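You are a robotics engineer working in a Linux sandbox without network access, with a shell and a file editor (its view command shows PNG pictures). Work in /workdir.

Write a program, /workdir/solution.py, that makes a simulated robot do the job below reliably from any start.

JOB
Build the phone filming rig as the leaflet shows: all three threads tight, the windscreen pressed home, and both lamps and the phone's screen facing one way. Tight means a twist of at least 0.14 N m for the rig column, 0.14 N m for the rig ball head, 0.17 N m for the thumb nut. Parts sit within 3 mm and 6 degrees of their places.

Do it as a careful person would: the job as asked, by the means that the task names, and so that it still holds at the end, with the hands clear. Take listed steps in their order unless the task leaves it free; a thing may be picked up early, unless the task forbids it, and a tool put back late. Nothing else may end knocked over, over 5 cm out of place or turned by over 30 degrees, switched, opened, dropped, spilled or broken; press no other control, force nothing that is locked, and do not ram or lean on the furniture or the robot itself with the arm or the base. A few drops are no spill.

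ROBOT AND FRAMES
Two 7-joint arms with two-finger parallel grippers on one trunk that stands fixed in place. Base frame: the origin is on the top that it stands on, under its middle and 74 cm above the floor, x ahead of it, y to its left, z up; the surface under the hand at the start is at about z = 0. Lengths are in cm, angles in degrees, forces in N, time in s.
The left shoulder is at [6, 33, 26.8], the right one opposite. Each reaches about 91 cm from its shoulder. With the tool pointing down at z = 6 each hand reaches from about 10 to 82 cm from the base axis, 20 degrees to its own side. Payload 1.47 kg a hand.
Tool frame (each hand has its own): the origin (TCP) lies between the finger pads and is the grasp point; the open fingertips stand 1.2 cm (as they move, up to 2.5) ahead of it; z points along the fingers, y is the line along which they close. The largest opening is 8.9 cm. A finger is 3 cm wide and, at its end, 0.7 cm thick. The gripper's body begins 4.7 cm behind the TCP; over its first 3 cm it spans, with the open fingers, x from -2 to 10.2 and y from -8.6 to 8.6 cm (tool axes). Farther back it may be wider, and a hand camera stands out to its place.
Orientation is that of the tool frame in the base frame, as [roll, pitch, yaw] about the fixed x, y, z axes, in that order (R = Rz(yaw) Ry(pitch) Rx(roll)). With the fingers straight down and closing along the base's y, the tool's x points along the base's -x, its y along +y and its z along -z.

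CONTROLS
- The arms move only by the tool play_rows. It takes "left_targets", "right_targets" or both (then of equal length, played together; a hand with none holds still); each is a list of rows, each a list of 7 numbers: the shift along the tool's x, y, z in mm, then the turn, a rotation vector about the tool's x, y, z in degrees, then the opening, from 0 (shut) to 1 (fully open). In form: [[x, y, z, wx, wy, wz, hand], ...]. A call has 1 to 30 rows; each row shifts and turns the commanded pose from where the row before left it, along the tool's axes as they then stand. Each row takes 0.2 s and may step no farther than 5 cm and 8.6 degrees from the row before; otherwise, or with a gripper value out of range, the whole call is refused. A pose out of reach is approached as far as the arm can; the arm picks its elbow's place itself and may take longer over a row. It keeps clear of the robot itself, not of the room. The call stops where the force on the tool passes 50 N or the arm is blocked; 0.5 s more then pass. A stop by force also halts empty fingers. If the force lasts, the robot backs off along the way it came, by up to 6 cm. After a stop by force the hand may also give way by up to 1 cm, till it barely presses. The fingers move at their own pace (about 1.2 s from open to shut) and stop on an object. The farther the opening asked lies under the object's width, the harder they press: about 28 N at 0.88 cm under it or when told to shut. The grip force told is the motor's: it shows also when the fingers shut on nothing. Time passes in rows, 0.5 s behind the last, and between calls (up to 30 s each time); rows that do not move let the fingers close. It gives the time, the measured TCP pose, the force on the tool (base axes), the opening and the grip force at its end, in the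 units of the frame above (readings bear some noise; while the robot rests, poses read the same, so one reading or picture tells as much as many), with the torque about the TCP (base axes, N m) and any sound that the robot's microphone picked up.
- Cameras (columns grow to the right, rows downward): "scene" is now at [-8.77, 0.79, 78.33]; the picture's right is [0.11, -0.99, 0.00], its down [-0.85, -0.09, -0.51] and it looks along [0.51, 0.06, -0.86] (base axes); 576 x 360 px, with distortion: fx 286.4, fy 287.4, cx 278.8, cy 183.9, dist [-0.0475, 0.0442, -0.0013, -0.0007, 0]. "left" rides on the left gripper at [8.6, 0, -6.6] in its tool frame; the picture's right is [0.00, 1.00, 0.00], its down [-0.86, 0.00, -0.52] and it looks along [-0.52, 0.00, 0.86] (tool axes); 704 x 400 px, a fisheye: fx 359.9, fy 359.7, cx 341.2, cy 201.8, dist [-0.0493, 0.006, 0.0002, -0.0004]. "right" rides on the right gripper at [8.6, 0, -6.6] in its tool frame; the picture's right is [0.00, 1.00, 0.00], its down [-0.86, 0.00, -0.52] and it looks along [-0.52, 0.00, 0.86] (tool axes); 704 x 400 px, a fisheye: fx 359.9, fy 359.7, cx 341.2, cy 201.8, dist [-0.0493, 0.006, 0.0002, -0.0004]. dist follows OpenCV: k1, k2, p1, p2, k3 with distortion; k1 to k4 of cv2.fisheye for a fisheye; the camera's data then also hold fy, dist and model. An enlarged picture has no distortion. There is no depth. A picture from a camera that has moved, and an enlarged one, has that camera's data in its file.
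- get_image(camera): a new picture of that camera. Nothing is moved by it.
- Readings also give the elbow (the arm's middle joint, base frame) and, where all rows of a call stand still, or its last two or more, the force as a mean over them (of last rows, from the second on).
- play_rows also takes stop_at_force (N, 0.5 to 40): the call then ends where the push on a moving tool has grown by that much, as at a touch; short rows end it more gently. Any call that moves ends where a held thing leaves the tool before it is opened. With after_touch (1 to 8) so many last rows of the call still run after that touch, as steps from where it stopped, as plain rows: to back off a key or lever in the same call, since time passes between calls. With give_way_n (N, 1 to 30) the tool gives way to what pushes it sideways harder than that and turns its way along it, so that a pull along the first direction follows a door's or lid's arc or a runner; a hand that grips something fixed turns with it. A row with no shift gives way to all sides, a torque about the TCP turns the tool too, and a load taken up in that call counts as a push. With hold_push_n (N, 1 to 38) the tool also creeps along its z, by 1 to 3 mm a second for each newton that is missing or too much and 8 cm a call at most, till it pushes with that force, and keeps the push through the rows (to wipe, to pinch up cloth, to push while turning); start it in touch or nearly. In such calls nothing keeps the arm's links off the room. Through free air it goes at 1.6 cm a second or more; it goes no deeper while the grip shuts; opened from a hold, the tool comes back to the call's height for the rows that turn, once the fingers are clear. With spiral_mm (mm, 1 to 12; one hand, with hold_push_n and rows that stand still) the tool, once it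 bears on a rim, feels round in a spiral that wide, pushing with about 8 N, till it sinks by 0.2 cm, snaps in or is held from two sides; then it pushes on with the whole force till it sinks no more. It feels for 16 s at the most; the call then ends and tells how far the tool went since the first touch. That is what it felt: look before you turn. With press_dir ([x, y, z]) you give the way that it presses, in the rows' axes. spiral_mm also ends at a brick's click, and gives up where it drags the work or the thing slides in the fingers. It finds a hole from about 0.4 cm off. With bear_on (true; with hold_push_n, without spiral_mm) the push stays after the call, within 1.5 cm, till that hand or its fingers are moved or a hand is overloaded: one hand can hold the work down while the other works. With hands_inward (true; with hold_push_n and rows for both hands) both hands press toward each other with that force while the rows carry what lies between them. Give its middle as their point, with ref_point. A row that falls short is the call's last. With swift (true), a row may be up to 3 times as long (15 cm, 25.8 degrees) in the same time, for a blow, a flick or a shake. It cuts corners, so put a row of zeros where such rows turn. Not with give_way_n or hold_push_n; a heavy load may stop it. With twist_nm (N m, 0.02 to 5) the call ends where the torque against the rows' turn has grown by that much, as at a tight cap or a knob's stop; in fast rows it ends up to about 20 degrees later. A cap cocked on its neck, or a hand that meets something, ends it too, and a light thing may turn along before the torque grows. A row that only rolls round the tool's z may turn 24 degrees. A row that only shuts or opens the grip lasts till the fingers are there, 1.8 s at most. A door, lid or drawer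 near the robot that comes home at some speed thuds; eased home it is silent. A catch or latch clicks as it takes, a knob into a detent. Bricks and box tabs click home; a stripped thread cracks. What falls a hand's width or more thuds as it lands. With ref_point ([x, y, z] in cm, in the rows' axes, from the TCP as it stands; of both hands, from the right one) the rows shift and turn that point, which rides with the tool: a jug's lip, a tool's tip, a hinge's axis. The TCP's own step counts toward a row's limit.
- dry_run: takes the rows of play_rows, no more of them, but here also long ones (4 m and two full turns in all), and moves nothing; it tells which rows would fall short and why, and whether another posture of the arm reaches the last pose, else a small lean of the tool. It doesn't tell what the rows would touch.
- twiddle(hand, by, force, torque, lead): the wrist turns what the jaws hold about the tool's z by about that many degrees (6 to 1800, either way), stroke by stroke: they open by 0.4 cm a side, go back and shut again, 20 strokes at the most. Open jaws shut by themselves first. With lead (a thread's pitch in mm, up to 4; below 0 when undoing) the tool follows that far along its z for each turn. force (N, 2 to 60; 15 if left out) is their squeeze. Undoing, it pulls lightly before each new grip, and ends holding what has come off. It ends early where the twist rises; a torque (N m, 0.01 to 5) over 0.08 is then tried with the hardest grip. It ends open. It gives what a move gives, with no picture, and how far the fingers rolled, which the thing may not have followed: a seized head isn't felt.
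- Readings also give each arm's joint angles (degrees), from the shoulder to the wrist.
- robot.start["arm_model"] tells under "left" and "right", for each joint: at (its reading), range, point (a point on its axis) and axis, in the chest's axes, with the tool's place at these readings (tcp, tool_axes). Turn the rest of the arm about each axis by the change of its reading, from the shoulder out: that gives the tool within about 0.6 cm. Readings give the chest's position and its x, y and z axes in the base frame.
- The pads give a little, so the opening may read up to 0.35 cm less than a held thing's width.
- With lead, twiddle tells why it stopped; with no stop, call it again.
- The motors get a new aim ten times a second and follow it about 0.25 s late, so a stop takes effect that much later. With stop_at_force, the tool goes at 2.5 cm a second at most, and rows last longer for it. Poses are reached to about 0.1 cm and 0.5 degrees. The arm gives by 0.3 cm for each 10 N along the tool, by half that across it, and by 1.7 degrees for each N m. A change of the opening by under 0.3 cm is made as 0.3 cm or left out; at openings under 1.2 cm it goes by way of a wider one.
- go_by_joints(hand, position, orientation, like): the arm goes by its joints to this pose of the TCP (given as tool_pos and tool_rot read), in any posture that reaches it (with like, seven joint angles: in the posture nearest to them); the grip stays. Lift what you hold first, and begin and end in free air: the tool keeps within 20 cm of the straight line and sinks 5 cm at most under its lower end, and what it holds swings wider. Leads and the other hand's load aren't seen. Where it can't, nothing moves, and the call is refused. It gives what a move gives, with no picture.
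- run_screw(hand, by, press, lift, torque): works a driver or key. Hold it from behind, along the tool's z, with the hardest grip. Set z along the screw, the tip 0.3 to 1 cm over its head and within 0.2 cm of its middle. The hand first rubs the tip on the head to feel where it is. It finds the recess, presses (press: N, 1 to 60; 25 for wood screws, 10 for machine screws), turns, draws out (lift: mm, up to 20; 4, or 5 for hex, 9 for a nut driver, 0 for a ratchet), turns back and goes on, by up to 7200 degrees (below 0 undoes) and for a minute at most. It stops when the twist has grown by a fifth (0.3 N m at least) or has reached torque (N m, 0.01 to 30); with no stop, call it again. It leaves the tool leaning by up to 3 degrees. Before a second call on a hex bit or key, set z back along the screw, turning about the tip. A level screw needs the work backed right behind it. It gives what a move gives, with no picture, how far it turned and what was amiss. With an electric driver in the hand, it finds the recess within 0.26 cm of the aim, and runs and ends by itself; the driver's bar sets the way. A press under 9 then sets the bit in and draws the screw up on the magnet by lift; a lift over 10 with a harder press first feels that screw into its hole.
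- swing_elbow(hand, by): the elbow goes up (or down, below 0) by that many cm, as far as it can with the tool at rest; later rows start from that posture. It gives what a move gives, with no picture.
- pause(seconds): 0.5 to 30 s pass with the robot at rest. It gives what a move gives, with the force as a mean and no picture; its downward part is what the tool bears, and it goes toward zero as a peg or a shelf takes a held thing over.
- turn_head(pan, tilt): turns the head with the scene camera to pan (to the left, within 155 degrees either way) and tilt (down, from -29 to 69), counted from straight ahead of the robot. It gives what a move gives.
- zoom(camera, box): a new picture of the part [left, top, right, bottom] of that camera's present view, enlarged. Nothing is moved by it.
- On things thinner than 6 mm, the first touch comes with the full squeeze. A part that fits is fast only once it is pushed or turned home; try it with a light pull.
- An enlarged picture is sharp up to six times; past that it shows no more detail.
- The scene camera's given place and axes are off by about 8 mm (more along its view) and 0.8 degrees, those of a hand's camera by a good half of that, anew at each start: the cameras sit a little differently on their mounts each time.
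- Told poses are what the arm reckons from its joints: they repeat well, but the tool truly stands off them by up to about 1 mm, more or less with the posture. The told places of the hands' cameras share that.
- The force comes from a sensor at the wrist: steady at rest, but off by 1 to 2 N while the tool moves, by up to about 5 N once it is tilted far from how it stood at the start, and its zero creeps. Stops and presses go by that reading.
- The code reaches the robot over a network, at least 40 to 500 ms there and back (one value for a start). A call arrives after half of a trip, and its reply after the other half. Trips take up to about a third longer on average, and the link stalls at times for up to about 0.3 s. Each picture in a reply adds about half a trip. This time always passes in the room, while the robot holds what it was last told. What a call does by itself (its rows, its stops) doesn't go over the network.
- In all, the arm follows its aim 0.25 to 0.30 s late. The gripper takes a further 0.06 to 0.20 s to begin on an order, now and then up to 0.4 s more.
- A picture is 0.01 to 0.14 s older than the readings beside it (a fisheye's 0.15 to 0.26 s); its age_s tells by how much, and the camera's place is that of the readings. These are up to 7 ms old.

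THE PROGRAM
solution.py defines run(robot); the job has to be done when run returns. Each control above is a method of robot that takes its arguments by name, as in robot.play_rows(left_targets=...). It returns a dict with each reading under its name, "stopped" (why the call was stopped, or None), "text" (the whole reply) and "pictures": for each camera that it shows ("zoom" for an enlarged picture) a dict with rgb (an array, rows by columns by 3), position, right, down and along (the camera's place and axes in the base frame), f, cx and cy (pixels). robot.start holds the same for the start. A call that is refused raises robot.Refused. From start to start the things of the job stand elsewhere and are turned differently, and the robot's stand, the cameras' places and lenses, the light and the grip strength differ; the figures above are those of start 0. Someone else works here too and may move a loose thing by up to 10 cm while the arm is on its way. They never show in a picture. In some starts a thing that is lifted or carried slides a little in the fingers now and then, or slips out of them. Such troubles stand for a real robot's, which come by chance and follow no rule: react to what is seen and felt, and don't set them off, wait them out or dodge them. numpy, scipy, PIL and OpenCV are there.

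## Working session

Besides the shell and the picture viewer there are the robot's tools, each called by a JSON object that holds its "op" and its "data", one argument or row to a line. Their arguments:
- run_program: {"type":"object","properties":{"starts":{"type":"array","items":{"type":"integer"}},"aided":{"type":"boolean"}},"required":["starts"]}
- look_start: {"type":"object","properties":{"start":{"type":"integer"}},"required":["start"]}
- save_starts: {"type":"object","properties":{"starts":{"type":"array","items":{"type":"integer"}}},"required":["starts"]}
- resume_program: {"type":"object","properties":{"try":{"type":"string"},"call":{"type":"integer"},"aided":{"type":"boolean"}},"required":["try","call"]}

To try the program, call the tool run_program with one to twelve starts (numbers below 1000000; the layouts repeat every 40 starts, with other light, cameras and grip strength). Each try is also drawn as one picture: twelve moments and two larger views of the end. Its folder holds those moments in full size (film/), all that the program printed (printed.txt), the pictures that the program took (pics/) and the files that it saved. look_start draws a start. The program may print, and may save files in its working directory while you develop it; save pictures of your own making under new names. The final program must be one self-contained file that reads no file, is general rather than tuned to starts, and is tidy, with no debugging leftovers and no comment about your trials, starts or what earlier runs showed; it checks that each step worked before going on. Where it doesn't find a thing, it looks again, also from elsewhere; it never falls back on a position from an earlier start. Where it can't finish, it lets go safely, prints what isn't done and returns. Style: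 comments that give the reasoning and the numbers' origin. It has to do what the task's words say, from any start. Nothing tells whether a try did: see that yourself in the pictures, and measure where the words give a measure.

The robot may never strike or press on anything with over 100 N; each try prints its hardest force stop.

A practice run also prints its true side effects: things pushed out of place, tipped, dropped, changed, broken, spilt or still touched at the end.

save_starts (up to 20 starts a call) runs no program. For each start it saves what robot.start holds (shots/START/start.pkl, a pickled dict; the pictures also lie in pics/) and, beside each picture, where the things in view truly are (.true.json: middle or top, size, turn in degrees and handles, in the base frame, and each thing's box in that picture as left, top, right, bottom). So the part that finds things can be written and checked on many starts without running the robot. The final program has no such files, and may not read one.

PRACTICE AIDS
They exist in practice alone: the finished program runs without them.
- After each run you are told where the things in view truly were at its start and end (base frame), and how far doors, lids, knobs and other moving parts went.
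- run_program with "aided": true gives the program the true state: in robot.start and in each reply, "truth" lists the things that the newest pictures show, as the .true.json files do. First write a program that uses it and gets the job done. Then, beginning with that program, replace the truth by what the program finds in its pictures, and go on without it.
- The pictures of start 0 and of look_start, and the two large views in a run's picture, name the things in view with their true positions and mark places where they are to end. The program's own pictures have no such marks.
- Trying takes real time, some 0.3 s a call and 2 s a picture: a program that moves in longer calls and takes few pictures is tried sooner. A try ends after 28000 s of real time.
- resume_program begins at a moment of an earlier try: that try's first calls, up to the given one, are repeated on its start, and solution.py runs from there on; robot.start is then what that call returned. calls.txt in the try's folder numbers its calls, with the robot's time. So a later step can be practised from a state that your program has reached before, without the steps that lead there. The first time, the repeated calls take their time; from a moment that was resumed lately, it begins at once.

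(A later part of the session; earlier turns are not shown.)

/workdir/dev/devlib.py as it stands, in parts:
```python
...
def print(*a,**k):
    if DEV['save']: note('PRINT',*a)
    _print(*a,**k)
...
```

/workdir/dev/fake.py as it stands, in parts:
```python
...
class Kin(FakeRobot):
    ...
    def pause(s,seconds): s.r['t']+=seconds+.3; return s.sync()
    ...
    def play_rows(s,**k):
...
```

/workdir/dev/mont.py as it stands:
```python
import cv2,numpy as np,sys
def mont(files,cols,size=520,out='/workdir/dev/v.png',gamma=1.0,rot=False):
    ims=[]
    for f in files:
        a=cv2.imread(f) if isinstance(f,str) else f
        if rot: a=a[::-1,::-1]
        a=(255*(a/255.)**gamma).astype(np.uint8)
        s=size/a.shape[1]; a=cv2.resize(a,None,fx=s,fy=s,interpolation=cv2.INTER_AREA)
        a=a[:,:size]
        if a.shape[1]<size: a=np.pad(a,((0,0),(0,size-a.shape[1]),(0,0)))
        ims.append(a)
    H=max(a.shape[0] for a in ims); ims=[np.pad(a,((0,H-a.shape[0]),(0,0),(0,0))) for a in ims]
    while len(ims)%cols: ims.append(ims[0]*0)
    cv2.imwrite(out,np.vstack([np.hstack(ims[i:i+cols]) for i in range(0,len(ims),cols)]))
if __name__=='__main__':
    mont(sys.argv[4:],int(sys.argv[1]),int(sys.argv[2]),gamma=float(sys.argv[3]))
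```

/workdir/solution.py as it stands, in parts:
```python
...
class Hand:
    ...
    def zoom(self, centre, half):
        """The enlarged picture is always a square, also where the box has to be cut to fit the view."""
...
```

View /workdir/dev/v.png

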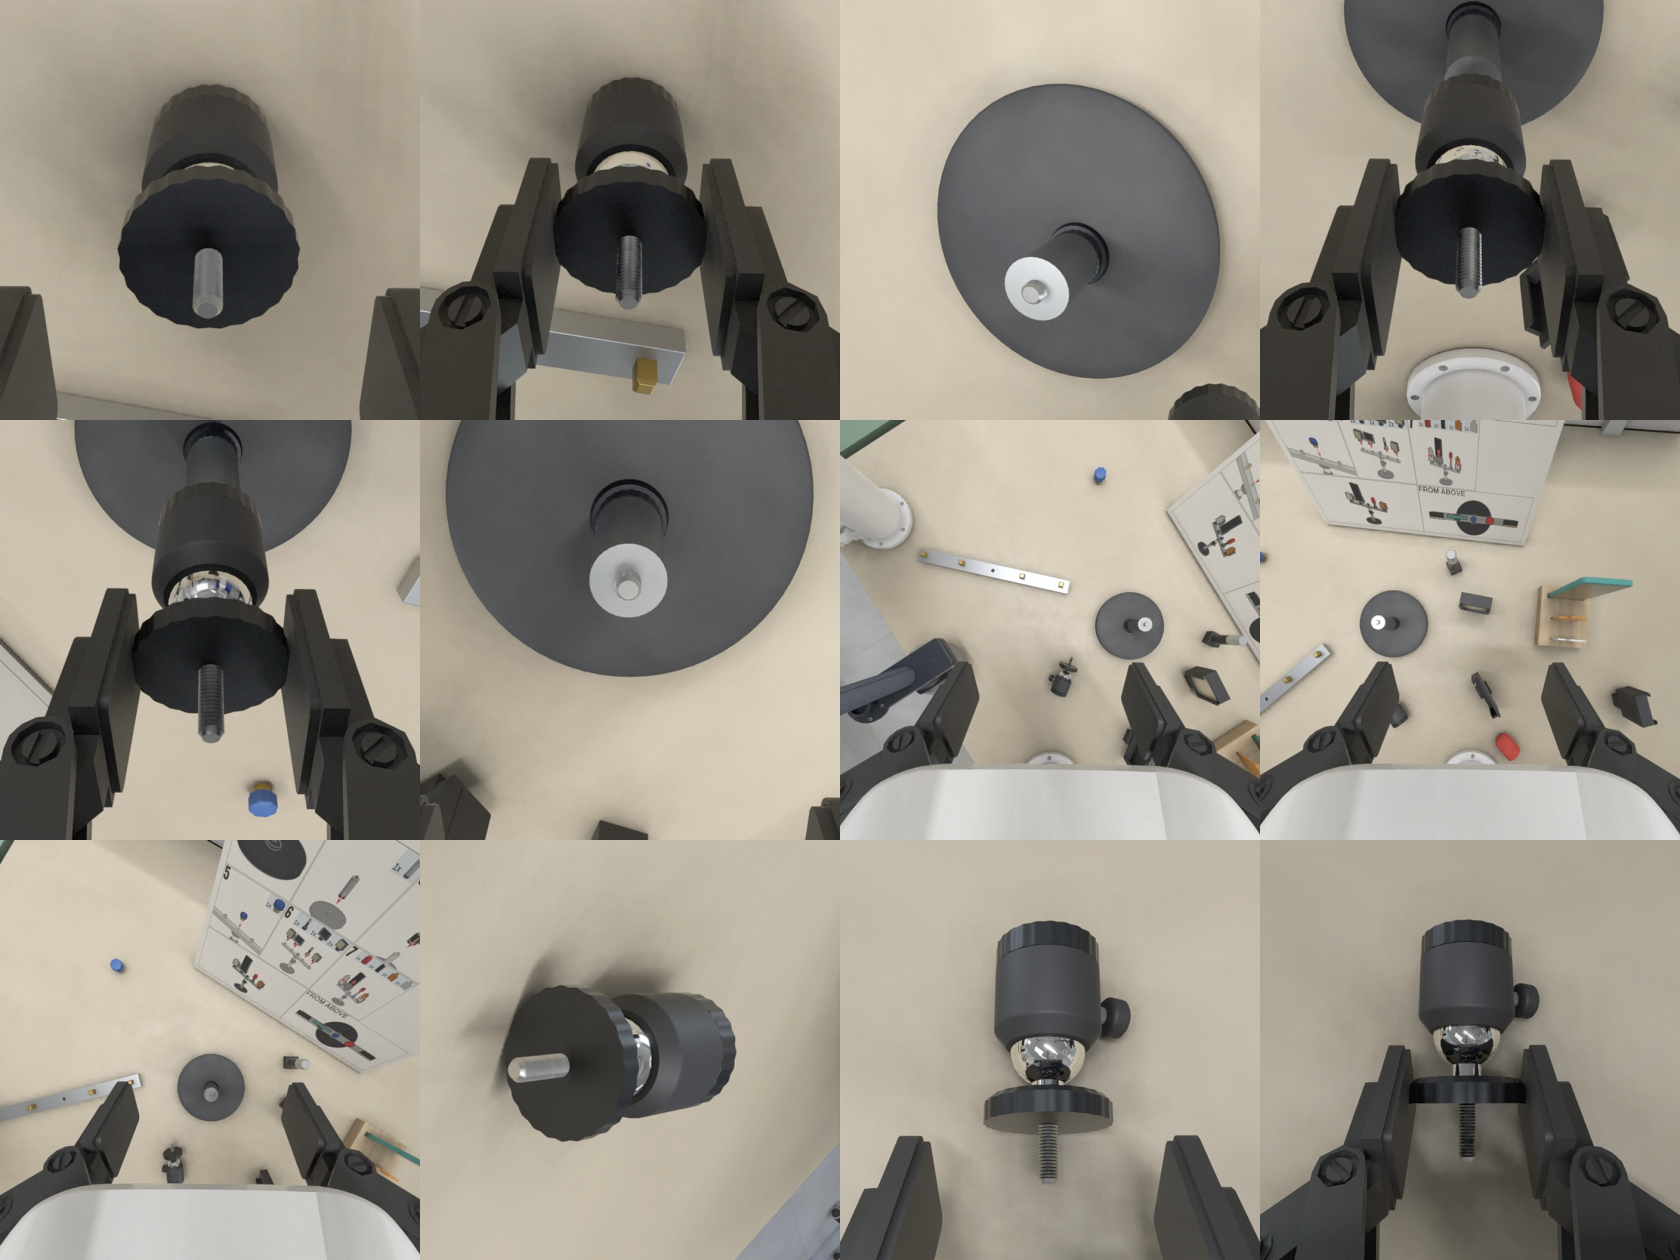

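```bash
cd /workdir && cp -r src dev/src_v5
ls runs/048_start6039/pics | grep png | sort -n | tail -32 | tr '\n' ' '; sed -n 1,495p src/30_arm.py
```

```text
389_zoom.png 395_zoom.png 400_zoom.png 406_zoom.png 412_zoom.png 420_zoom.png 426_zoom.png 429_zoom.png 435_zoom.png 441_zoom.png 444_zoom.png 450_zoom.png 454_zoom.png 457_zoom.png 461_zoom.png 464_zoom.png 467_zoom.png 472_zoom.png 475_zoom.png 478_zoom.png 482_zoom.png 485_zoom.png 488_zoom.png 493_zoom.png 496_zoom.png 499_zoom.png 503_zoom.png 506_zoom.png 509_zoom.png 514_zoom.png 517_zoom.png 520_zoom.png 

# ---------------------------------------------------------------- the arms

FULL_WIDTH = 8.9
ROW_UNITS = np.repeat([10, 180 / np.pi], 3)  # rows are in mm and degrees
PARKED = np.radians([-50, -40, 0, 110, 0, 70, 0])
CAMERA = pose((8.65, 0, -6.62), turn("y", -31.15)[:3, :3] @ turn("z", 90)[:3, :3])  # in the tool's frame
# The post that carries the head, as balls (x, y, z, radius): foot, bracket and pole.
POST = np.array([[0, 0, 3, 6], [0, 0, 10, 7]] + [[-1, 0, z, 3.5] for z in range(18, 84, 6)], float)
ARM_TO_ARM = 5.5  # the robot refuses to bring one arm nearer than this to the other


class Trouble(Exception):
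    """A step did not work out.  It may be tried again, after a look round the point `where`."""

    def __init__(self, what, where=None):
        super().__init__(what)
        self.where = where


class NoWay(Trouble):
    """The arm can't get to a pose."""


class Slip(Trouble):
    """A part has left its grip."""


def fingertip(width):
    """How far the fingertips stand ahead of the TCP: they swing on links 5.47 cm long."""
    return math.sqrt(5.47 ** 2 - (3.5 - (FULL_WIDTH - width) / 2) ** 2) - 3.0


def gripper_boxes(width):
    """The gripper as boxes (low and high corner) in the tool's frame.  The first four are the fingers."""
    tip, y = fingertip(width), width / 2
    finger = [[(-1.6, y, tip - 4), (1.6, y + 0.7, tip)], [(-1.6, y, tip - 4.2), (1.6, y + 1.35, tip - 0.9)],
              [(-1.4, y, tip - 6), (1.4, y + 2.2, tip - 3.8)], [(-0.7, y, -8.6), (0.7, 0.4 * width + 5.2, -3.2)]]
    sides = [b for lo, hi in finger for b in ([lo, hi], [(lo[0], -hi[1], lo[2]), (hi[0], -lo[1], hi[2])])]
    body = [[(-2.7, -5.1, -9), (2.9, 5.1, -4.6)], [(-3.8, -5.3, -18), (3.8, 5.3, -9)],
            [(-5.7, -2, -12), (-3, 2, -8.2)], [(7.2, -1.4, -10), (11, 1.4, -6.4)], [(3, -0.6, -13), (8, 0.6, -8.5)]]
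    return np.array(sides + body, float)


def gripper_body(T, width):
    """The fingers, a little enlarged, for what they hide in a picture."""
    grown = gripper_boxes(width)[:9] + [[-0.08] * 3, [0.08] * 3]
    return Body(Shape(*[("gripper", box(*b.T)) for b in grown]), T)


def box_distance(points, boxes):
    """Signed distances, points by boxes."""
    d = np.maximum(boxes[:, 0] - points[:, None], points[:, None] - boxes[:, 1])
    return np.linalg.norm(np.maximum(d, 0), axis=2) + np.minimum(d.max(2), 0)


def box_floor(T, boxes):
    """The height of each box's lowest corner."""
    return T[2, 3] + np.minimum(boxes[:, 0] * T[2, :3], boxes[:, 1] * T[2, :3]).sum(1)


class Arm:
    """One arm's kinematics, from the model that the robot tells.  Joint angles are in radians here."""

    def __init__(self, start, side):
        model, chest = start["arm_model"][side], pose(start["chest position"], np.array(start["chest axes"]).T)
        self.zero, (self.low, self.high) = np.radians(model["at"]), np.radians(model["range"]).T
        self.points, self.axes = apply(chest, model["point"]), unit(model["axis"]) @ chest[:3, :3].T
        self.tool = chest @ pose(model["tcp"], Rotation.from_matrix(np.array(model["tool_axes"]).T).as_matrix())
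        self.cross = np.array([np.cross(np.eye(3), a) for a in self.axes])
        self.shoulder = self.points[0]
        # The room round the arm's foot that the robot keeps the hands out of, and its plugs, as balls like POST.
        self.foot = (np.array([[1.5, 0, 0, 7], [1.5, 0, 5.2, 7], [1.5, 0, 10.5, 5.7], [0, 0, 16, 6], [-6.5, 0, 4.5, 5]])
                     + [*self.shoulder[:2], 0, 0])
        self.roll_sense = np.sign(self.axes[6] @ self.tool[:3, 2])  # the last joint's, about the tool's z

    def forward(self, q):
        """For rows of joint angles: the tool's poses, and a point on and the direction of each axis."""
        R, t = np.tile(np.eye(3), (len(q), 1, 1)), np.zeros((len(q), 3))
        points, axes = np.empty((2, len(q), 7, 3))
        for j, K in enumerate(self.cross):
            points[:, j], axes[:, j] = R @ self.points[j] + t, R @ self.axes[j]
            d = (q[:, j] - self.zero[j])[:, None, None]
            R = R @ (np.eye(3) + np.sin(d) * K + (1 - np.cos(d)) * (K @ K))
            t = points[:, j] - R @ self.points[j]
        T = np.tile(np.eye(4), (len(q), 1, 1))
        T[:, :3, :3], T[:, :3, 3] = R, t
        return T @ self.tool, points, axes

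    def descend(self, goals, q, steps=30):
        """Damped least squares from these postures, with the elbow drawn upward; also which arrived."""
        low, high = self.low + 0.08, self.high - 0.08
        low[3] = 0.5  # not quite stretched
        for i in range(steps):
            T, points, axes = self.forward(q)
            error = np.hstack([(goals[:, :3, 3] - T[:, :3, 3]) / 30,
                               Rotation.from_matrix(goals[:, :3, :3] @ T[:, :3, :3].transpose(0, 2, 1)).as_rotvec()])
            J = np.concatenate([np.cross(axes, T[:, None, :3, 3] - points) / 30, axes], 2).transpose(0, 2, 1)
            pull = -q * [0, 0, 0.3, 0, 0.03, 0, 0] * (i < steps - 6)
            damped = J @ J.transpose(0, 2, 1) + 1e-3 * np.eye(6)
            solved = np.linalg.solve(damped, error[..., None] - J @ pull[..., None])
            d = (J.transpose(0, 2, 1) @ solved)[..., 0] + pull
            q = np.clip(q + d * np.minimum(1, 0.5 / abs(d).max(1, keepdims=True).clip(1e-9)), low, high)
        return q, np.linalg.norm(error, axis=1) < 2e-3

    def strain(self, q):
        """Grows as a posture nears a joint's limit, a stretched arm, a hanging elbow or a wrist that is bent back."""
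        room = np.minimum(q - self.low, self.high - q)
        return ((np.maximum(0.6 - room, 0) ** 2).sum(-1) * 6 + 3 * np.maximum(0.9 - q[..., 3], 0) ** 2
                + abs(q[..., 2]) + 0.15 * abs(q[..., 4]) + np.maximum(0.25 - q[..., 5], 0) + 0.05 * abs(q[..., 6]))

    def solve(self, goals, near=None):
        """The best posture for each pose, and its strain (inf where the pose is out of reach)."""
        goals = np.array(goals)
        wrists = [(0, 70)] if (goals[:, 2, 2] < -0.9).all() else [(0, 70), (80, 60), (-80, 60), (0, -10)]
        seeds = np.radians([[0, -10, 0, 100, a, b, c] for a, b in wrists for c in (-120, 0, 120)])
        q = np.tile(seeds, (len(goals), 1, 1))
        to_wrist = goals[:, :3, 3] - 22 * goals[:, :3, 2] - self.shoulder
        q[..., 0] = (np.arctan2(to_wrist[:, 1], to_wrist[:, 0]) * self.axes[0, 2])[:, None]
        q, arrived = self.descend(np.repeat(goals, len(seeds), 0), q.reshape(-1, 7))
        cost = np.where(arrived, self.strain(q), np.inf)
        if near is not None:
            cost = cost + 0.1 * abs(q - near).max(1)
        best = cost.reshape(len(goals), -1).argmin(1) + len(seeds) * np.arange(len(goals))
        return q[best], cost[best]

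    def balls(self, q):
        """The arm as balls (x, y, z, radius): 1 for the shoulder, 4 upper arm, 5 forearm, 3 wrist."""
        T, points, axes = (a[0] for a in self.forward(q[None]))
        shoulder, elbow, wrist = points[1], points[3], points[5]
        flange = T[:3, 3] - 19 * T[:3, 2]
        bend = wrist + axes[4] * ((elbow - wrist) @ axes[4])  # the forearm is cranked at the elbow
        return np.array([[*shoulder, 8]] + [[*(shoulder + (elbow - shoulder) * i / 4), 7.5] for i in range(1, 5)]
                        + [[*(bend + (wrist - bend) * i / 4), r] for i, r in enumerate((7, 6, 5.5, 6, 6.5))]
                        + [[*flange, 4.5], [*(flange - 6 * T[:3, 2]), 5], [*((flange + wrist) / 2), 5]])


def ball_gap(a, b):
    return (np.linalg.norm(a[:, None, :3] - b[:, :3], axis=2) - a[:, None, 3] - b[:, 3]).min()


def ball_box_gap(balls, T, boxes):
    return (box_distance(apply(inv(T), balls[:, :3]), boxes).min(1) - balls[:, 3]).min()


class Room:
    """What an arm has to keep clear of: points on the things, balls for the rest of the robot, and a floor."""

    def __init__(self, arm, bodies, balls, floor):
        self.clouds = [(b.middle(), b.shape.radius, b.cloud()) for b in bodies]
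        self.arm, self.balls, self.floor = arm, balls, floor

    def near(self, centre, radius):
        found = [c for m, r, c in self.clouds if np.linalg.norm(m - centre) < r + radius]
        points = np.concatenate(found) if found else np.empty((0, 3))
        return points[((points - centre) ** 2).sum(1) < radius ** 2]

    def box_gap(self, T, boxes, limit=5.0):
        """Least distance from boxes in the frame T to the things and the robot, up to a limit."""
        lo, hi = boxes[:, 0].min(0), boxes[:, 1].max(0)
        back = inv(T)
        points = apply(back, self.near(apply(T, (lo + hi) / 2), np.linalg.norm(hi - lo) / 2 + limit))
        points = points[((points > lo - limit) & (points < hi + limit)).all(1)]
        gap = ball_box_gap(np.concatenate([self.balls, self.arm.foot]), T, boxes)
        return min(limit, gap, box_distance(points, boxes).min() if len(points) else limit)

    def hand_gap(self, T, width):
        """The gripper's clearance.  Only the fingers may come close to the table."""
        boxes = gripper_boxes(width)
        return min(self.box_gap(T, boxes), box_floor(T, boxes[4:]).min())

    def load_gap(self, body):
        return self.box_gap(body.T, np.array([[c.min(0), c.max(0)] for c in body.shape.corners]))

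    def arm_gap(self, q, T, width):
        """The arm's clearance from the things, the table, the rest of the robot and itself."""
        balls = self.arm.balls(q)
        gap = min(ball_gap(balls[1:], self.balls), ball_gap(balls[8:], np.concatenate([self.arm.foot, balls[:2]])) + 1,
                  ball_box_gap(balls[:5], T, gripper_boxes(width)), (balls[:, 2] - balls[:, 3]).min())
        for *centre, radius in balls[1:]:
            points = self.near(np.array(centre), radius + 5)
            if len(points):
                gap = min(gap, np.linalg.norm(points - centre, axis=1).min() - radius)
        return gap


class Router:
    """Finds a hand's way from one posture to another, as legs that are straight in joint space."""

    SWEEP = np.array([70, 70, 50, 60, 35, 35, 18])  # how many cm the hand moves at most for a radian of each joint

    def __init__(self, hand):
        self.hand, self.arm, self.room = hand, hand.arm, hand.room()
        self.refused = []  # the legs that the robot would not go
        self.end_gaps, self.checked = {}, {}

    def leg_is_free(self, a, b, margin):
        """Whether a leg keeps a margin, or as much of it as the route's ends allow."""
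        if any(np.allclose(leg, (a, b), atol=0.02) for leg in self.refused):
            return False
        key = frozenset((a.tobytes(), b.tobytes())), margin
        if key not in self.checked:
            n = int(abs(b - a) @ self.SWEEP / min(margin + 1, 4)) + 2
            first, last = (self.end_gaps.get(q.tobytes(), np.inf) - 0.3 for q in (a, b))
            self.checked[key] = all(self.hand.gap_at(self.room, a + (b - a) * i / n)
                                    >= min(margin, first + 0.3 * i, last + 0.3 * (n - i))
                                    for i in np.random.default_rng(0).permutation(n + 1))
        return self.checked[key]

    def is_free(self, route, margin=0.7):
        return all(self.leg_is_free(a, b, margin) for a, b in itertools.pairwise(route))

    def ways_out(self, q):
        """Ways from a posture into the open: upward or back along the tool, and on to a tucked one."""
        T = self.arm.forward(q[None])[0][0]
        aside = [shift(z=z - T[2, 3]) @ T for z in (24, 31, 38, 46) if z > T[2, 3] + 3] + [T @ shift(z=-8)]
        found, arrived = self.arm.descend(np.array(aside), np.tile(q, (len(aside), 1)))
        tucked = np.array([q[0], -0.7, 0, 1.7, 0, 0.85, q[6]])  # tool down, close in and about 50 cm up
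        return [[q], [q, tucked]] + [[q, via] + more for via in found[arrived] for more in ([], [tucked])]

    def find(self, start, goal):
        self.end_gaps = {q.tobytes(): self.hand.gap_at(self.room, q) for q in (start, goal)}
        ways = self.ways_out(start), self.ways_out(goal)
        routes = sorted((out + back[::-1] for out, back in itertools.product(*ways)),
                        key=lambda r: sum(0.8 + abs(b - a).max() for a, b in itertools.pairwise(r)))
        for margin, route in itertools.product((3.0, 1.5, 0.7), routes):
            if self.is_free(route, margin):
                return route
        route = self.grow([[way for way in side if self.is_free(way)] for side in ways])
        for i in range(len(route) - 2, 0, -1):  # cuts the corners that it can
            if self.is_free([route[i - 1], route[i + 1]], 1.5):
                del route[i]
        return route

    def grow(self, ways):
        """For tight places: adds random steps to the ways from both ends till two of them can be joined."""
        rng = np.random.default_rng(len(self.refused))
        for i in range(1500):
            mine, theirs = ways[i % 2], ways[1 - i % 2]
            way = mine[rng.integers(len(mine))]
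            T = self.arm.forward(way[-1][None])[0][0]
            aim = shift(*rng.normal([3, 0, 3], 6)) @ T @ twist_pose(rng.normal(0, [0, 0, 0, 0.2, 0.2, 0.6]))
            (q,), _ = self.arm.descend(aim[None], way[-1][None], 6)
            if self.hand.gap_at(self.room, q) > 0.7 and self.is_free([way[-1], q]):
                mine.append(way + [q])
                nearest = min(theirs, key=lambda w: abs(w[-1] - q) @ self.SWEEP)
                route = (mine[-1] + nearest[::-1])[::-1 if i % 2 else 1]
                if self.is_free(route):
                    return route
        raise NoWay("there is no free way for the arm")


class Hand:
    """One arm with its gripper and camera."""

    def __init__(self, job, side):
        self.job, self.side, self.arm = job, side, Arm(job.robot.start, side)
        self.opening = 1.0
        self.held = None  # the part in the fingers
        self.hold = None  # its pose in the tool's frame
        self.grip = self.origin = None  # how and where it was taken
        self.depth_error = None  # what the camera gets wrong about its distance
        self.table_colour = None
        self.mount = np.eye(4)  # how the camera truly sits against its told pose
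        self.lens = job.robot.start["pictures"][side]
        # The tool's pose is followed row by row and renewed with each picture, since a picture's
        # told pose is steadier than the readings.  `bias` is what the readings differ from it by.
        self.bias = np.zeros(3)
        self.T = self.told()

    def reading(self, name):
        return self.job.readings[f"{self.side}_{name}"]

    def told(self):
        return pose(self.bias + self.reading("tool_pos"),
                    Rotation.from_euler("xyz", self.reading("tool_rot"), degrees=True).as_matrix())

    @property
    def q(self):
        return np.radians(self.reading("joint angles"))

    @property
    def width(self):
        return self.reading("width")

    @property
    def force(self):
        return np.array(self.reading("ft_force"))

    def room(self, without=(), planning=False):
        """All that this hand has to avoid.  A plan counts on the other arm being parked by then."""
        other = self.job.other(self)
        q = PARKED if planning else other.q
        T = other.arm.forward(q[None])[0][0]
        hand = [[*apply(T, p), r] for p, r in (((0, 0, -2), 7), ((0, 0, -9), 11))]
        bodies = [b for b in self.job.bodies() if b is not self.held and b not in without]
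        balls = np.concatenate([other.arm.balls(q), hand]) + [0, 0, 0, ARM_TO_ARM]
        return Room(self.arm, bodies, np.concatenate([POST, other.arm.foot, balls]), self.job.floor)

    def outline(self):
        """The arm and its gripper, for what they hide from the head."""
        pieces = ([apply(self.T, box(*b.T)) for b in gripper_boxes(self.width)]
                  + [box(r, r, r, 0.9 * r) + centre for *centre, r in self.arm.balls(self.q)[2:]])
        return Body(Shape(*[("gripper", piece) for piece in pieces]), np.eye(4))

    def command(self, name, expected=None, **arguments):
        """Calls a control that moves the tool, and keeps track of the tool and its load."""
        reply = self.job.call(name, **arguments)
        self.T = self.told()
        if expected is not None and not reply["stopped"]:
            distance, angle = apart(self.T, expected)
            if distance < 0.25 and angle < 0.6:
                self.T = expected
        part = self.held
        if part:
            part.T = self.T @ self.hold
            if reply["stopped"]:
                self.rest(1.5 if "left the tool" in reply["stopped"] else 0.5)  # empty fingers need 1.2 s to shut
            if not part.lost and not self.grip.holds(self.width):
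                part.lost = True
                if self.width < 0.15:  # else it still hangs in them, in some other way
                    self.held = None
                raise Slip(f"the {part.name} slipped", part.middle())
        return reply

    # -- straight moves

    def play(self, rows, **options):
        """Plays rows, thirty to a call, and gives the last reply."""
        for i in range(0, len(rows), 30):
            chunk, expected = np.array(rows[i:i + 30], float), self.T
            for row in chunk:
                expected = expected @ twist_pose(row / ROW_UNITS)
            options[self.side + "_targets"] = [row + [self.opening] for row in chunk.tolist()]
            reply = self.command("play_rows", None if "hold_push_n" in options else expected, **options)
            if reply["stopped"]:
                break
        return reply

    def rows_to(self, goal, step):
        """Rows of at most `step` cm along a straight line, with a gentle beginning and end."""
        distance, angle = apart(self.T, goal)
        n = max(1, math.ceil(max(distance / step, angle / 7.0)))
        shares = np.ones(n) if n < 3 or step < 1 else np.concatenate([[0.35, 0.7], np.ones(n - 2), [0.65, 0.3]])
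        whole = pose_twist(inv(self.T) @ goal)
        poses = [twist_pose(whole * s) for s in np.concatenate([[0], np.cumsum(shares) / shares.sum()])]
        return [pose_twist(inv(a) @ b) * ROW_UNITS for a, b in zip(poses, poses[1:])]

    def slide(self, goal, step=2.0, **options):
        """Moves straight to a pose; whether it went all the way."""
        return not self.play(self.rows_to(goal, step), **options)["stopped"]

    def go(self, goal, step=2.0):
        if not self.slide(goal, step):
            raise Trouble("the arm was stopped on its way")

    def approach(self, goal, step, force):
        """Feels its way straight to a pose, if the robot says that it can; whether nothing was in the way."""
        row = [*pose_twist(inv(self.T) @ goal) * ROW_UNITS, self.opening]
        if "fall short" in self.job.call("dry_run", **{self.side + "_targets": [row]})["text"]:
            raise NoWay("the arm can't go straight on")
        return self.slide(goal, step, stop_at_force=force)

    def set_width(self, width):
        self.opening = float(np.clip(width / FULL_WIDTH, 0, 1))
        self.play(np.zeros((1, 6)))

    def rest(self, seconds=0.5):
        """Waits, and gives the mean force."""
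        self.job.call("pause", seconds=seconds)
        return self.force

    # -- long moves

    def gap_at(self, room, q, T=None):
        T = self.arm.forward(q[None])[0][0] if T is None else T
        width = max(self.width, self.opening * FULL_WIDTH)
        gaps = [room.hand_gap(T, width), room.arm_gap(q, T, width), T[2, 3] - 3 - room.floor]
        if self.held:
            load = Body(self.held.shape, T @ self.hold)
            gaps += [room.load_gap(load), apply(load.T, load.shape.all_corners)[:, 2].min()]
        return min(gaps)

    def travel(self, goal, like=None):
        """Goes to a pose by the joints, around whatever is in the way, if possible in a posture like the one given."""
        (q,), (arrived,) = ([None], [False]) if like is None else self.arm.descend(goal[None], like[None], 12)
        if not arrived:
            (q,), (strain,) = self.arm.solve([goal], self.q)
            if not np.isfinite(strain):
                raise NoWay("a pose is out of reach")
        router = Router(self)
        if self.gap_at(router.room, q) < 0.3:
            raise NoWay("a pose is too close to something")
        for _ in range(4):
            route = router.find(self.q, q)
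            for a, b in itertools.pairwise(route):
                if not self._leg(a, b, goal if b is route[-1] else None):
                    router.refused += [(a, b), (self.q, b)]
                    break
            else:
                return
        raise NoWay("the robot refuses every way")

    def go_to_first(self, poses):
        """Travels to the first of these poses that can be reached with room to spare; whether there was one."""
        room = self.room()
        for T, q, strain in zip(poses, *self.arm.solve(poses, self.q)):
            if strain < 4 and self.gap_at(room, q) > 1.5:
                try:
                    self.travel(T, q)
                    return True
                except NoWay:
                    pass
        return False

    def _leg(self, a, b, goal=None):
        """One straight way in joint space, in pieces short enough that the robot takes no other; whether it went.

        Where the wrist is nearly straight, the robot refuses long pieces of a way that it goes in short ones.
        """
        length = abs((b - a) / [1.2, 1.2, 1.2, 1.4, 1.4, 1.4, 7]).max()
        if length < 1:
            T = self.arm.forward(b[None])[0][0] if goal is None else goal
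            try:
                reply = self.command("go_by_joints", hand=self.side, position=(T[:3, 3] - self.bias).tolist(),
                                     orientation=Rotation.from_matrix(T[:3, :3]).as_euler("xyz", degrees=True).tolist(),
                                     like=np.degrees(b).tolist())
            except self.job.robot.Refused:
                if length < 0.1:
                    return False
            else:
                if reply["stopped"]:
                    raise Trouble("the arm was stopped on its way")
                return True
        return self._leg(a, (a + b) / 2) and self._leg((a + b) / 2, b, goal)

    @property
    def parked(self):
        return abs(self.q - PARKED)[:6].max() < 0.2

    def park(self):
        """Draws the arm in, high and turned to its own side, out of the other's way."""
        if not self.parked:
            q = np.append(PARKED[:6], np.clip(self.q[6], -1.5, 1.5))
            self.travel(self.arm.forward(q[None])[0][0], q)

    def claim_room(self):
        """Has the other arm parked.  If this one is in its way, it makes way first."""
        try:
            self.job.other(self).park()
        except NoWay:
            self.park()
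            self.job.other(self).park()

    # -- pictures

    def look(self, points, margin=1.0):
        """An enlarged picture that takes in these points and `margin` cm around them."""
        c = apply(inv(self.T @ CAMERA @ self.mount), np.atleast_2d(points))
        angle = np.arctan2(np.hypot(c[:, 0], c[:, 1]), c[:, 2])
        bent = angle * (1 + self.lens["dist"][0] * angle ** 2)  # the fisheye's leading term
        uv = unit(c[:, :2]) * bent[:, None] * self.lens["f"] + [self.lens["cx"], self.lens["cy"]]
        pad = margin * self.lens["f"] / np.linalg.norm(c, axis=1).min()
        return self.zoom((uv.min(0) + uv.max(0)) / 2, (uv.max(0) - uv.min(0)).max() / 2 + pad)

    def zoom(self, centre, half):
        """The enlarged picture is always a square, also where the box has to be cut to fit the view."""
        size = np.array(self.lens["rgb"].shape[1::-1], float)
        half = float(np.clip(half, size[0] / 12, 0.38 * size[0]))
        centre = np.clip(centre, [half, 20], size - [half, 20])
        reach = np.array([half, min(half, centre[1], size[1] - centre[1])])
        self.rest()  # the picture is up to a quarter of a second old
        picture = self.job.call("zoom", camera=self.side, box=np.concatenate([centre - reach, centre + reach]).tolist())
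        view = View(picture["pictures"]["zoom"], self.mount)
        self.T = view.told @ inv(CAMERA)
        self.bias += 0.3 * (self.T - self.told())[:3, 3]
        if self.held:
            self.held.T = self.T @ self.hold
        view.gripper = gripper_body(self.T, self.width)
        return view

    def look_down(self, eyes):
        """A wide picture straight down from the first of these places that the camera can reach, or None.

        Comes with the robot's balls, which hide some of the table in it.
        """
        self.claim_room()
        poses = [pose(eye) @ turn("z", heading(eye - self.arm.shoulder) + swing - 90) @ DOWN @ inv(CAMERA)
                 for eye in np.array(eyes, float) for swing in (0, 60, -60)]
        if not self.go_to_first(poses):
            return None
        view = self.zoom([self.lens["cx"], self.lens["cy"]], 250)
        arms = [balls for hand in self.job.hands for balls in (hand.arm.foot, hand.arm.balls(hand.q)[:10])]
        return view, np.concatenate([POST] + arms)
```

```bash
cd /workdir && cat > dev/e70.py <<'EOF'
import numpy as np
from scipy.spatial.transform import Rotation
def run(robot):
    r = robot.start
    side = "left" if 3 < r["left_width"] < 4.5 else "right"
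    def show(tag, r):
        print(tag, r["t"], *[(k, r[f"{side}_{k}"]) for k in ("tool_pos", "tool_rot", "ft_force", "wrist_torque", "width", "grip_force")], r.get("stopped"))
    show("start", r); print(r["text"][-600:])
    for i in range(2):
        r = robot.pause(seconds=0.5); show("rest", r)
    robot.zoom(camera=side, box=[200, 60, 480, 340])
    p = robot.get_image(camera="scene")["pictures"]["scene"]
    d = np.array(r[f"{side}_tool_pos"]) - [0, 0, 5] - p["position"]
    u = p["cx"] + p["f"] * (d @ p["right"]) / (d @ p["along"]); v = p["cy"] + p["f"] * (d @ p["down"]) / (d @ p["along"])
    robot.zoom(camera="scene", box=[u - 45, v - 45, u + 45, v + 45])
    for i in range(5):
        r = robot.play_rows(**{side + "_targets": [[0, 0, -1, 0, 0, 0, 0]]}); r = robot.pause(seconds=0.5); show("pull", r)
    robot.zoom(camera=side, box=[200, 60, 480, 340])
EOF
cp dev/e70.py solution.py
```

```text
(no output)
```

{"op": "resume_program", "data": {
  "try": "048_start6017",
  "call": 417
}}

```text
start 6017: the program ran to its end; ended at 721 s after 16 calls; force stops 0; side effects: vr head is still touched; picture: runs/049_start6017/film.png
truly, at the start (base frame, cm): cross bar middle [19.9, 10.6, 1.2], turned 134.0 degrees; video lamp middle [42.5, -31.1, 3.4], turned -97.0 degrees; white lamp filter middle [37.0, -49.0, 4.8], turned -90.0 degrees; video lamp middle [25.5, -62.9, 3.4], turned 18.0 degrees; orange lamp filter middle [41.0, -49.0, 4.8], turned -90.0 degrees; phone cradle middle [26.8, -27.9, 3.5], turned 177.0 degrees; teal phone middle [45.5, -49.0, 8.0], turned -90.0 degrees; rig microphone middle [50.4, -26.1, 3.8], turned 30.0 degrees; rig column middle [49.8, -17.1, 1.2], turned 46.0 degrees; rig ball head middle [48.1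, 1.2, 1.9], turned 5.0 degrees; thumb nut middle [49.4, 15.1, 1.1], turned 143.0 degrees; foam windscreen middle [14.7, -39.6, 1.7], turned 45.0 degrees; leaflet middle [66.4, -19.7, 13.3], turned -92.0 degrees; weighted rig base middle [37.5, -14.5, 1.4], turned -90.0 degrees
truly, at the end (base frame, cm): cross bar middle [19.9, 10.6, 1.2], turned 134.0 degrees; video lamp middle [42.5, -31.1, 3.4], turned -97.0 degrees; white lamp filter middle [37.0, -49.0, 4.8], turned -90.0 degrees; video lamp middle [25.5, -62.9, 3.4], turned 18.0 degrees; orange lamp filter middle [41.0, -49.0, 4.8], turned -90.0 degrees; phone cradle middle [26.8, -27.9, 3.5], turned 177.0 degrees; teal phone middle [45.5, -49.0, 8.0], turned -90.0 degrees; rig microphone middle [50.4, -26.1, 3.8], turned 30.0 degrees; rig column middle [37.5, -14.5, 5.4], turned -126.0 degrees; rig ball head middle [37.6, -14.3, 13.0], turned 41.0 degrees; thumb nut middle [49.4, 15.1, 1.1], turned 143.0 degrees; weighted rig base middle [37.5, -14.5, 1.4], turned -90.0 degrees; leaflet middle [66.4, -19.7, 13.3], turned -92.0 degrees
start 707.5 ('tool_pos', [37.26, -14.75, 16.4]) ('tool_rot', [-179.8, 10.2, -128.3]) ('ft_force', [0.5, 0.1, 5.0]) ('wrist_torque', [-0.13, 0.09, 0.01]) ('width', 3.92) ('grip_force', 22.1) None
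03]
left_width: 0.0
left_grip_force: 17.6
left_joint angles: [-48.9, -39.8, -0.6, 109.8, -0.6, 70.0, 3.0]
left_elbow: [-3.71, 21.9, 52.7]
right_tool_pos: [37.26, -14.75, 16.4]
right_tool_rot: [-179.8, 10.2, -128.3]
right_ft_force: [0.5, 0.1, 5.0]
right_mean force: [0.39, 0.14, 5.18]
right_wrist_torque: [-0.13, 0.09, 0.01]
right_width: 3.92
right_grip_force: 22.1
right_joint angles: [9.7, -23.8, 19.1, 152.7, 17.5, 41.7, 144.0]
right_elbow: [-1.5, -32.5, 55.59]
chest position: [0.01, -0.0, 26.79]
chest axes: [[1.0, 0.0, 0.0001], [0.0, 1.0, 0.0], [-0.0001, 0.0, 1.0]]
head pan, tilt: [-26.2, 63.2]
rest 708.6 ('tool_pos', [37.26, -14.74, 16.4]) ('tool_rot', [-179.8, 10.2, -128.3]) ('ft_force', [0.6, 0.1, 5.0]) ('wrist_torque', [-0.11, 0.09, 0.02]) ('width', 3.92) ('grip_force', 21.7) None
rest 709.7 ('tool_pos', [37.26, -14.74, 16.4]) ('tool_rot', [-179.8, 10.2, -128.3]) ('ft_force', [0.6, 0.5, 4.8]) ('wrist_torque', [-0.14, 0.08, 0.01]) ('width', 3.92) ('grip_force', 21.7) None
pull 712.3 ('tool_pos', [37.29, -14.74, 16.4]) ('tool_rot', [-179.9, 10.2, -128.3]) ('ft_force', [0.5, 1.0, 3.6]) ('wrist_torque', [-0.08, 0.13, 0.02]) ('width', 3.92) ('grip_force', 22.2) None
pull 714.3 ('tool_pos', [37.23, -14.73, 16.4]) ('tool_rot', [-179.9, 10.1, -128.0]) ('ft_force', [0.9, 1.0, 1.3]) ('wrist_torque', [-0.1, 0.07, 0.01]) ('width', 3.92) ('grip_force', 21.8) None
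pull 716.3 ('tool_pos', [37.21, -14.76, 16.48]) ('tool_rot', [-180.0, 10.1, -128.0]) ('ft_force', [0.6, 1.0, -0.1]) ('wrist_torque', [-0.14, 0.1, 0.01]) ('width', 3.92) ('grip_force', 21.4) None
pull 718.2 ('tool_pos', [37.21, -14.77, 16.58]) ('tool_rot', [-180.0, 10.1, -128.0]) ('ft_force', [0.6, 0.8, -0.1]) ('wrist_torque', [-0.11, 0.1, 0.01]) ('width', 3.92) ('grip_force', 21.9) None
pull 720.2 ('tool_pos', [37.19, -14.78, 16.72]) ('tool_rot', [-180.0, 10.1, -128.0]) ('ft_force', [0.6, 0.8, -0.3]) ('wrist_torque', [-0.1, 0.09, 0.01]) ('width', 3.92) ('grip_force', 21.5) None
```

```bash
cd /workdir && cp dev/final_v5.py solution.py && ls runs/049_start6017/pics && P=runs/049_start6017/pics; python dev/mont.py 3 560 0.7 $(ls $P/*zoom.png) runs/048_start6017/pics/408_zoom.png runs/048_start6017/pics/421_zoom.png runs/048_start6017/pics/445_zoom.png
```

```text
466_zoom.json
466_zoom.png
467_scene.json
467_scene.png
468_zoom.json
468_zoom.png
479_zoom.json
479_zoom.png
```

View /workdir/dev/v.png

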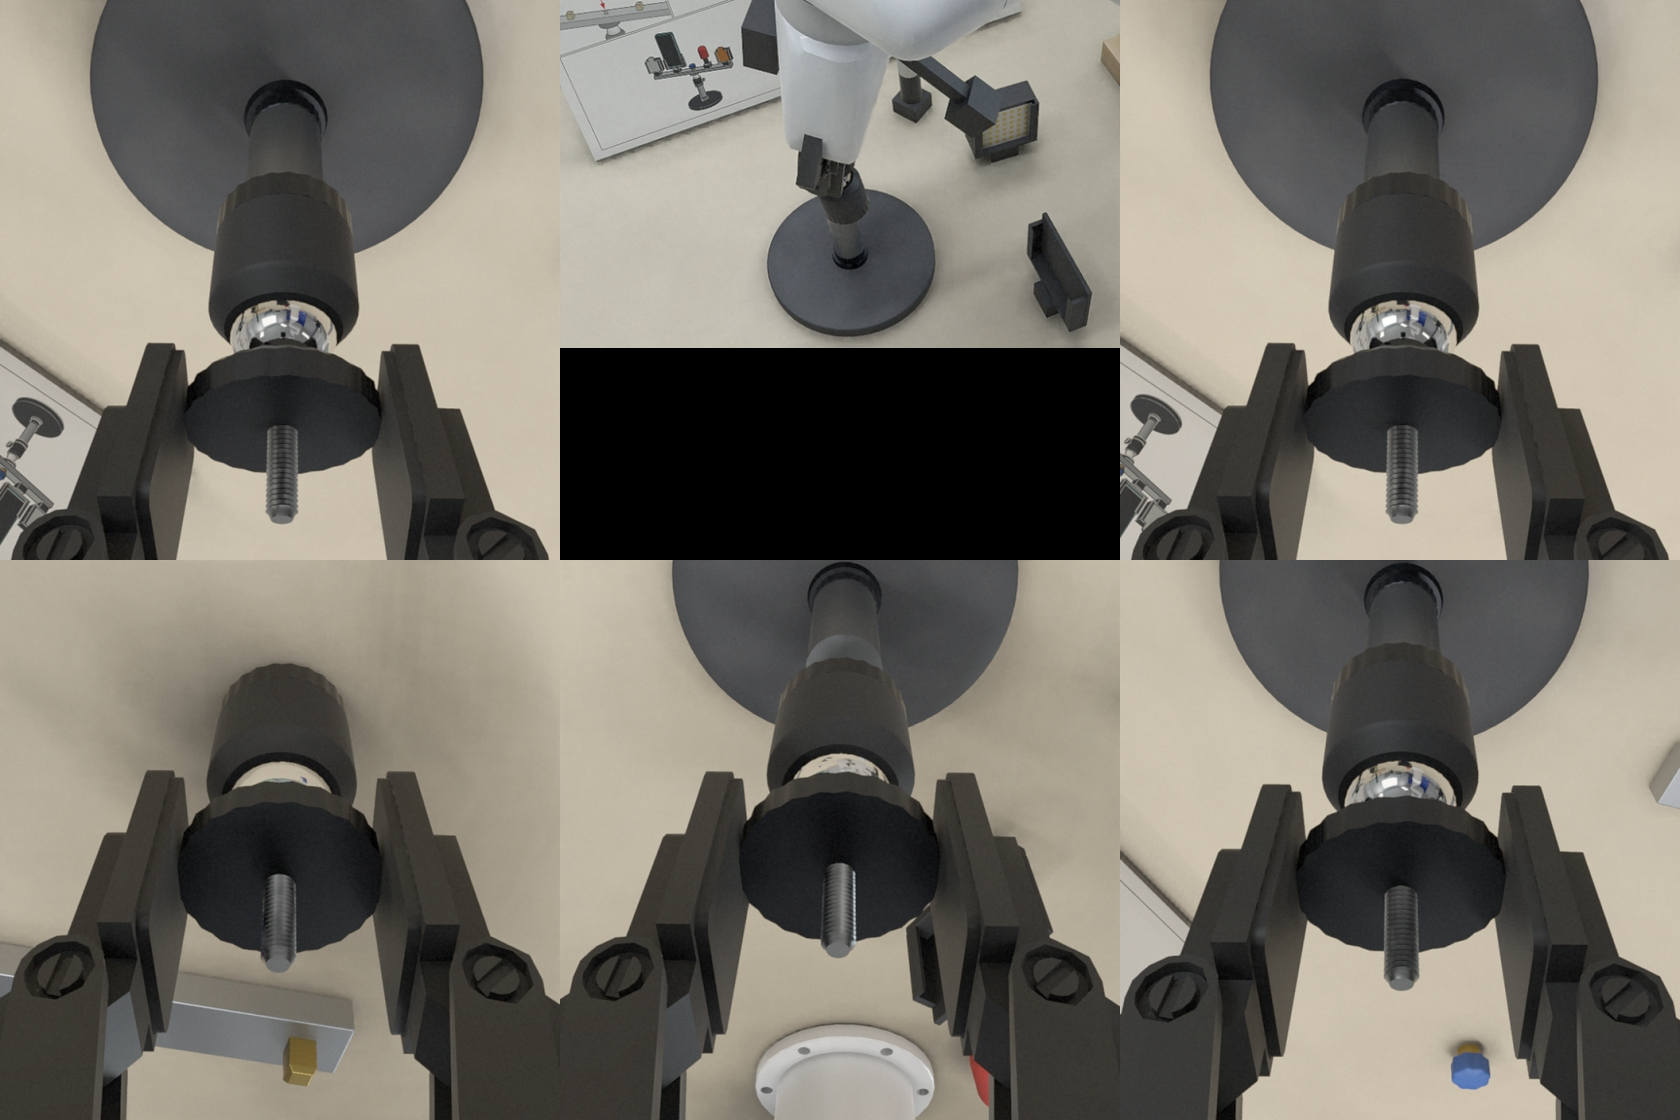

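```bash
cd /workdir && cat > dev/e71.py <<'EOF'
import numpy as np
def run(robot):
    r = robot.start
    side = "right"
    def show(tag, r):
        print(tag, r["t"], *[(k, r[f"{side}_{k}"]) for k in ("tool_pos", "tool_rot", "ft_force", "wrist_torque", "width", "grip_force")], r.get("stopped"))
    show("start", r)
    r = robot.zoom(camera=side, box=[200, 60, 480, 340])
    for t in r.get("truth", []):
        if "ball" in t["name"] or "column" in t["name"]: print(t)
EOF
cp dev/e71.py solution.py
```

```text
(no output)
```

{"op": "resume_program", "data": {
  "try": "048_start6017",
  "call": 404,
  "aided": true
}}

```text
start 6017: the program ran to its end; ended at 685 s after 1 calls; force stops 0; side effects: vr head is still touched; picture: runs/050_start6017/film.png
truly, at the start (base frame, cm): cross bar middle [19.9, 10.6, 1.2], turned 134.0 degrees; video lamp middle [42.5, -31.1, 3.4], turned -97.0 degrees; white lamp filter middle [37.0, -49.0, 4.8], turned -90.0 degrees; video lamp middle [25.5, -62.9, 3.4], turned 18.0 degrees; orange lamp filter middle [41.0, -49.0, 4.8], turned -90.0 degrees; phone cradle middle [26.8, -27.9, 3.5], turned 177.0 degrees; teal phone middle [45.5, -49.0, 8.0], turned -90.0 degrees; rig microphone middle [50.4, -26.1, 3.8], turned 30.0 degrees; rig column middle [49.8, -17.1, 1.2], turned 46.0 degrees; rig ball head middle [48.1, 1.2, 1.9], turned 5.0 degrees; thumb nut middle [49.4, 15.1, 1.1], turned 143.0 degrees; foam windscreen middle [14.7, -39.6, 1.7], turned 45.0 degrees; leaflet middle [66.4, -19.7, 13.3], turned -92.0 degrees; weighted rig base middle [37.5, -14.5, 1.4], turned -90.0 degrees
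truly, at the end (base frame, cm): cross bar middle [19.9, 10.6, 1.2], turned 134.0 degrees; video lamp middle [42.5, -31.1, 3.4], turned -97.0 degrees; white lamp filter middle [37.0, -49.0, 4.8], turned -90.0 degrees; video lamp middle [25.5, -62.9, 3.4], turned 18.0 degrees; orange lamp filter middle [41.0, -49.0, 4.8], turned -90.0 degrees; phone cradle middle [26.8, -27.9, 3.5], turned 177.0 degrees; teal phone middle [45.5, -49.0, 8.0], turned -90.0 degrees; rig microphone middle [50.4, -26.1, 3.8], turned 30.0 degrees; rig column middle [37.5, -14.5, 5.4], turned -126.0 degrees; rig ball head middle [38.2, -14.4, 12.7], turned 1.0 degrees; thumb nut middle [49.4, 15.1, 1.1], turned 143.0 degrees; weighted rig base middle [37.5, -14.5, 1.4], turned -90.0 degrees; leaflet middle [66.4, -19.7, 13.3], turned -92.0 degrees
start 684.8 ('tool_pos', [37.32, -14.6, 16.44]) ('tool_rot', [179.8, 9.2, -167.9]) ('ft_force', [0.0, -0.5, 5.5]) ('wrist_torque', [-0.22, 0.11, 0.0]) ('width', 3.92) ('grip_force', 22.1) None
{'name': 'rig column', 'centre': [37.5, -14.5, 5.4], 'size': [2.5, 2.4, 6.7], 'yaw': -126.0, 'tilt': 0, 'foot_top_z': [2.0, 8.7]}
{'name': 'rig ball head', 'centre': [38.2, -14.4, 12.7], 'size': [4.9, 4.0, 7.9], 'yaw': 1.0, 'tilt': 2, 'foot_top_z': [8.7, 16.7]}
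```

{"op": "resume_program", "data": {
  "try": "048_start6017",
  "call": 381,
  "aided": true
}}

```text
start 6017: the program ran to its end; ended at 648 s after 1 calls; force stops 0; side effects: vr head is still touched; picture: runs/051_start6017/film.png
truly, at the start (base frame, cm): cross bar middle [19.9, 10.6, 1.2], turned 134.0 degrees; video lamp middle [42.5, -31.1, 3.4], turned -97.0 degrees; white lamp filter middle [37.0, -49.0, 4.8], turned -90.0 degrees; video lamp middle [25.5, -62.9, 3.4], turned 18.0 degrees; orange lamp filter middle [41.0, -49.0, 4.8], turned -90.0 degrees; phone cradle middle [26.8, -27.9, 3.5], turned 177.0 degrees; teal phone middle [45.5, -49.0, 8.0], turned -90.0 degrees; rig microphone middle [50.4, -26.1, 3.8], turned 30.0 degrees; rig column middle [49.8, -17.1, 1.2], turned 46.0 degrees; rig ball head middle [48.1, 1.2, 1.9], turned 5.0 degrees; thumb nut middle [49.4, 15.1, 1.1], turned 143.0 degrees; foam windscreen middle [14.7, -39.6, 1.7], turned 45.0 degrees; leaflet middle [66.4, -19.7, 13.3], turned -92.0 degrees; weighted rig base middle [37.5, -14.5, 1.4], turned -90.0 degrees
truly, at the end (base frame, cm): cross bar middle [19.9, 10.6, 1.2], turned 134.0 degrees; video lamp middle [42.5, -31.1, 3.4], turned -97.0 degrees; white lamp filter middle [37.0, -49.0, 4.8], turned -90.0 degrees; video lamp middle [25.5, -62.9, 3.4], turned 18.0 degrees; orange lamp filter middle [41.0, -49.0, 4.8], turned -90.0 degrees; phone cradle middle [26.8, -27.9, 3.5], turned 177.0 degrees; teal phone middle [45.5, -49.0, 8.0], turned -90.0 degrees; rig microphone middle [50.4, -26.1, 3.8], turned 30.0 degrees; rig column middle [37.5, -14.5, 5.4], turned -126.0 degrees; rig ball head middle [38.1, -14.2, 13.0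], turned 8.0 degrees; thumb nut middle [49.4, 15.1, 1.1], turned 143.0 degrees; weighted rig base middle [37.5, -14.5, 1.4], turned -90.0 degrees; leaflet middle [66.4, -19.7, 13.3], turned -92.0 degrees
start 647.3 ('tool_pos', [37.54, -14.4, 16.25]) ('tool_rot', [-179.7, 0.2, -159.8]) ('ft_force', [0.7, 0.6, -0.3]) ('wrist_torque', [-0.07, 0.09, 0.01]) ('width', 3.92) ('grip_force', 21.7) None
{'name': 'rig column', 'centre': [37.5, -14.5, 5.4], 'size': [2.5, 2.4, 6.7], 'yaw': -126.0, 'tilt': 0, 'foot_top_z': [2.0, 8.7]}
{'name': 'rig ball head', 'centre': [38.1, -14.2, 13.0], 'size': [4.9, 4.0, 7.9], 'yaw': 8.0, 'tilt': 0, 'foot_top_z': [9.0, 17.0]}
```

```bash
cd /workdir && cp dev/final_v5.py solution.py; P=runs/048_start6039/pics; python dev/mont.py 3 600 0.7 $P/514_zoom.png $P/517_zoom.png $P/520_zoom.png $P/412_zoom.png $P/420_zoom.png $P/426_zoom.png; grep -h "twists" runs/*/log.txt | awk '{print $(NF-4)}' | sort | uniq -c | head -50; grep -h "twists" runs/*/log.txt | tail -3
```

```text
      1 19.20
      1 19.50
      4 2.27
      7 2.28
      5 2.29
      1 2.34
      4 2.35
      3 2.36
      3 2.37
      1 2.38
      5 2.39
      6 2.40
      2 2.41
      4 2.42
      1 2.45
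      1 20.10
      1 20.20
      1 21.80
      1 23.20
      1 23.40
      4 23.80
      1 24.10
      1 24.20
      1 24.50
      1 24.60
      2 24.70
      1 24.80
      1 24.90
      1 25.00
      2 25.10
      1 25.20
      1 25.30
      1 26.40
      1 26.80
      2 26.90
      1 27.10
      1 27.20
      2 27.30
      2 27.40
      4 27.50
      4 27.60
      3 27.70
      8 27.80
     11 27.90
      4 28.00
      6 28.10
      4 28.20
      4 28.30
      2 28.40
      1 28.70
[210 420] twists [0.29] 2.40 24.50 [-0.2 0. 0. ]
[327 682] twists [0.19 0.22] 3.92 24.60 [ 0. 0.1 -0.2]
[644 1314] twists [0.12 0.14 0.12 0.14 0.2 0.18 0.14 0.16 0.14 0.12 0.12 0.1 0.08 0.2 0.22 0.26] 2.28 24.50 [-0.3 3.4 0.1]
```

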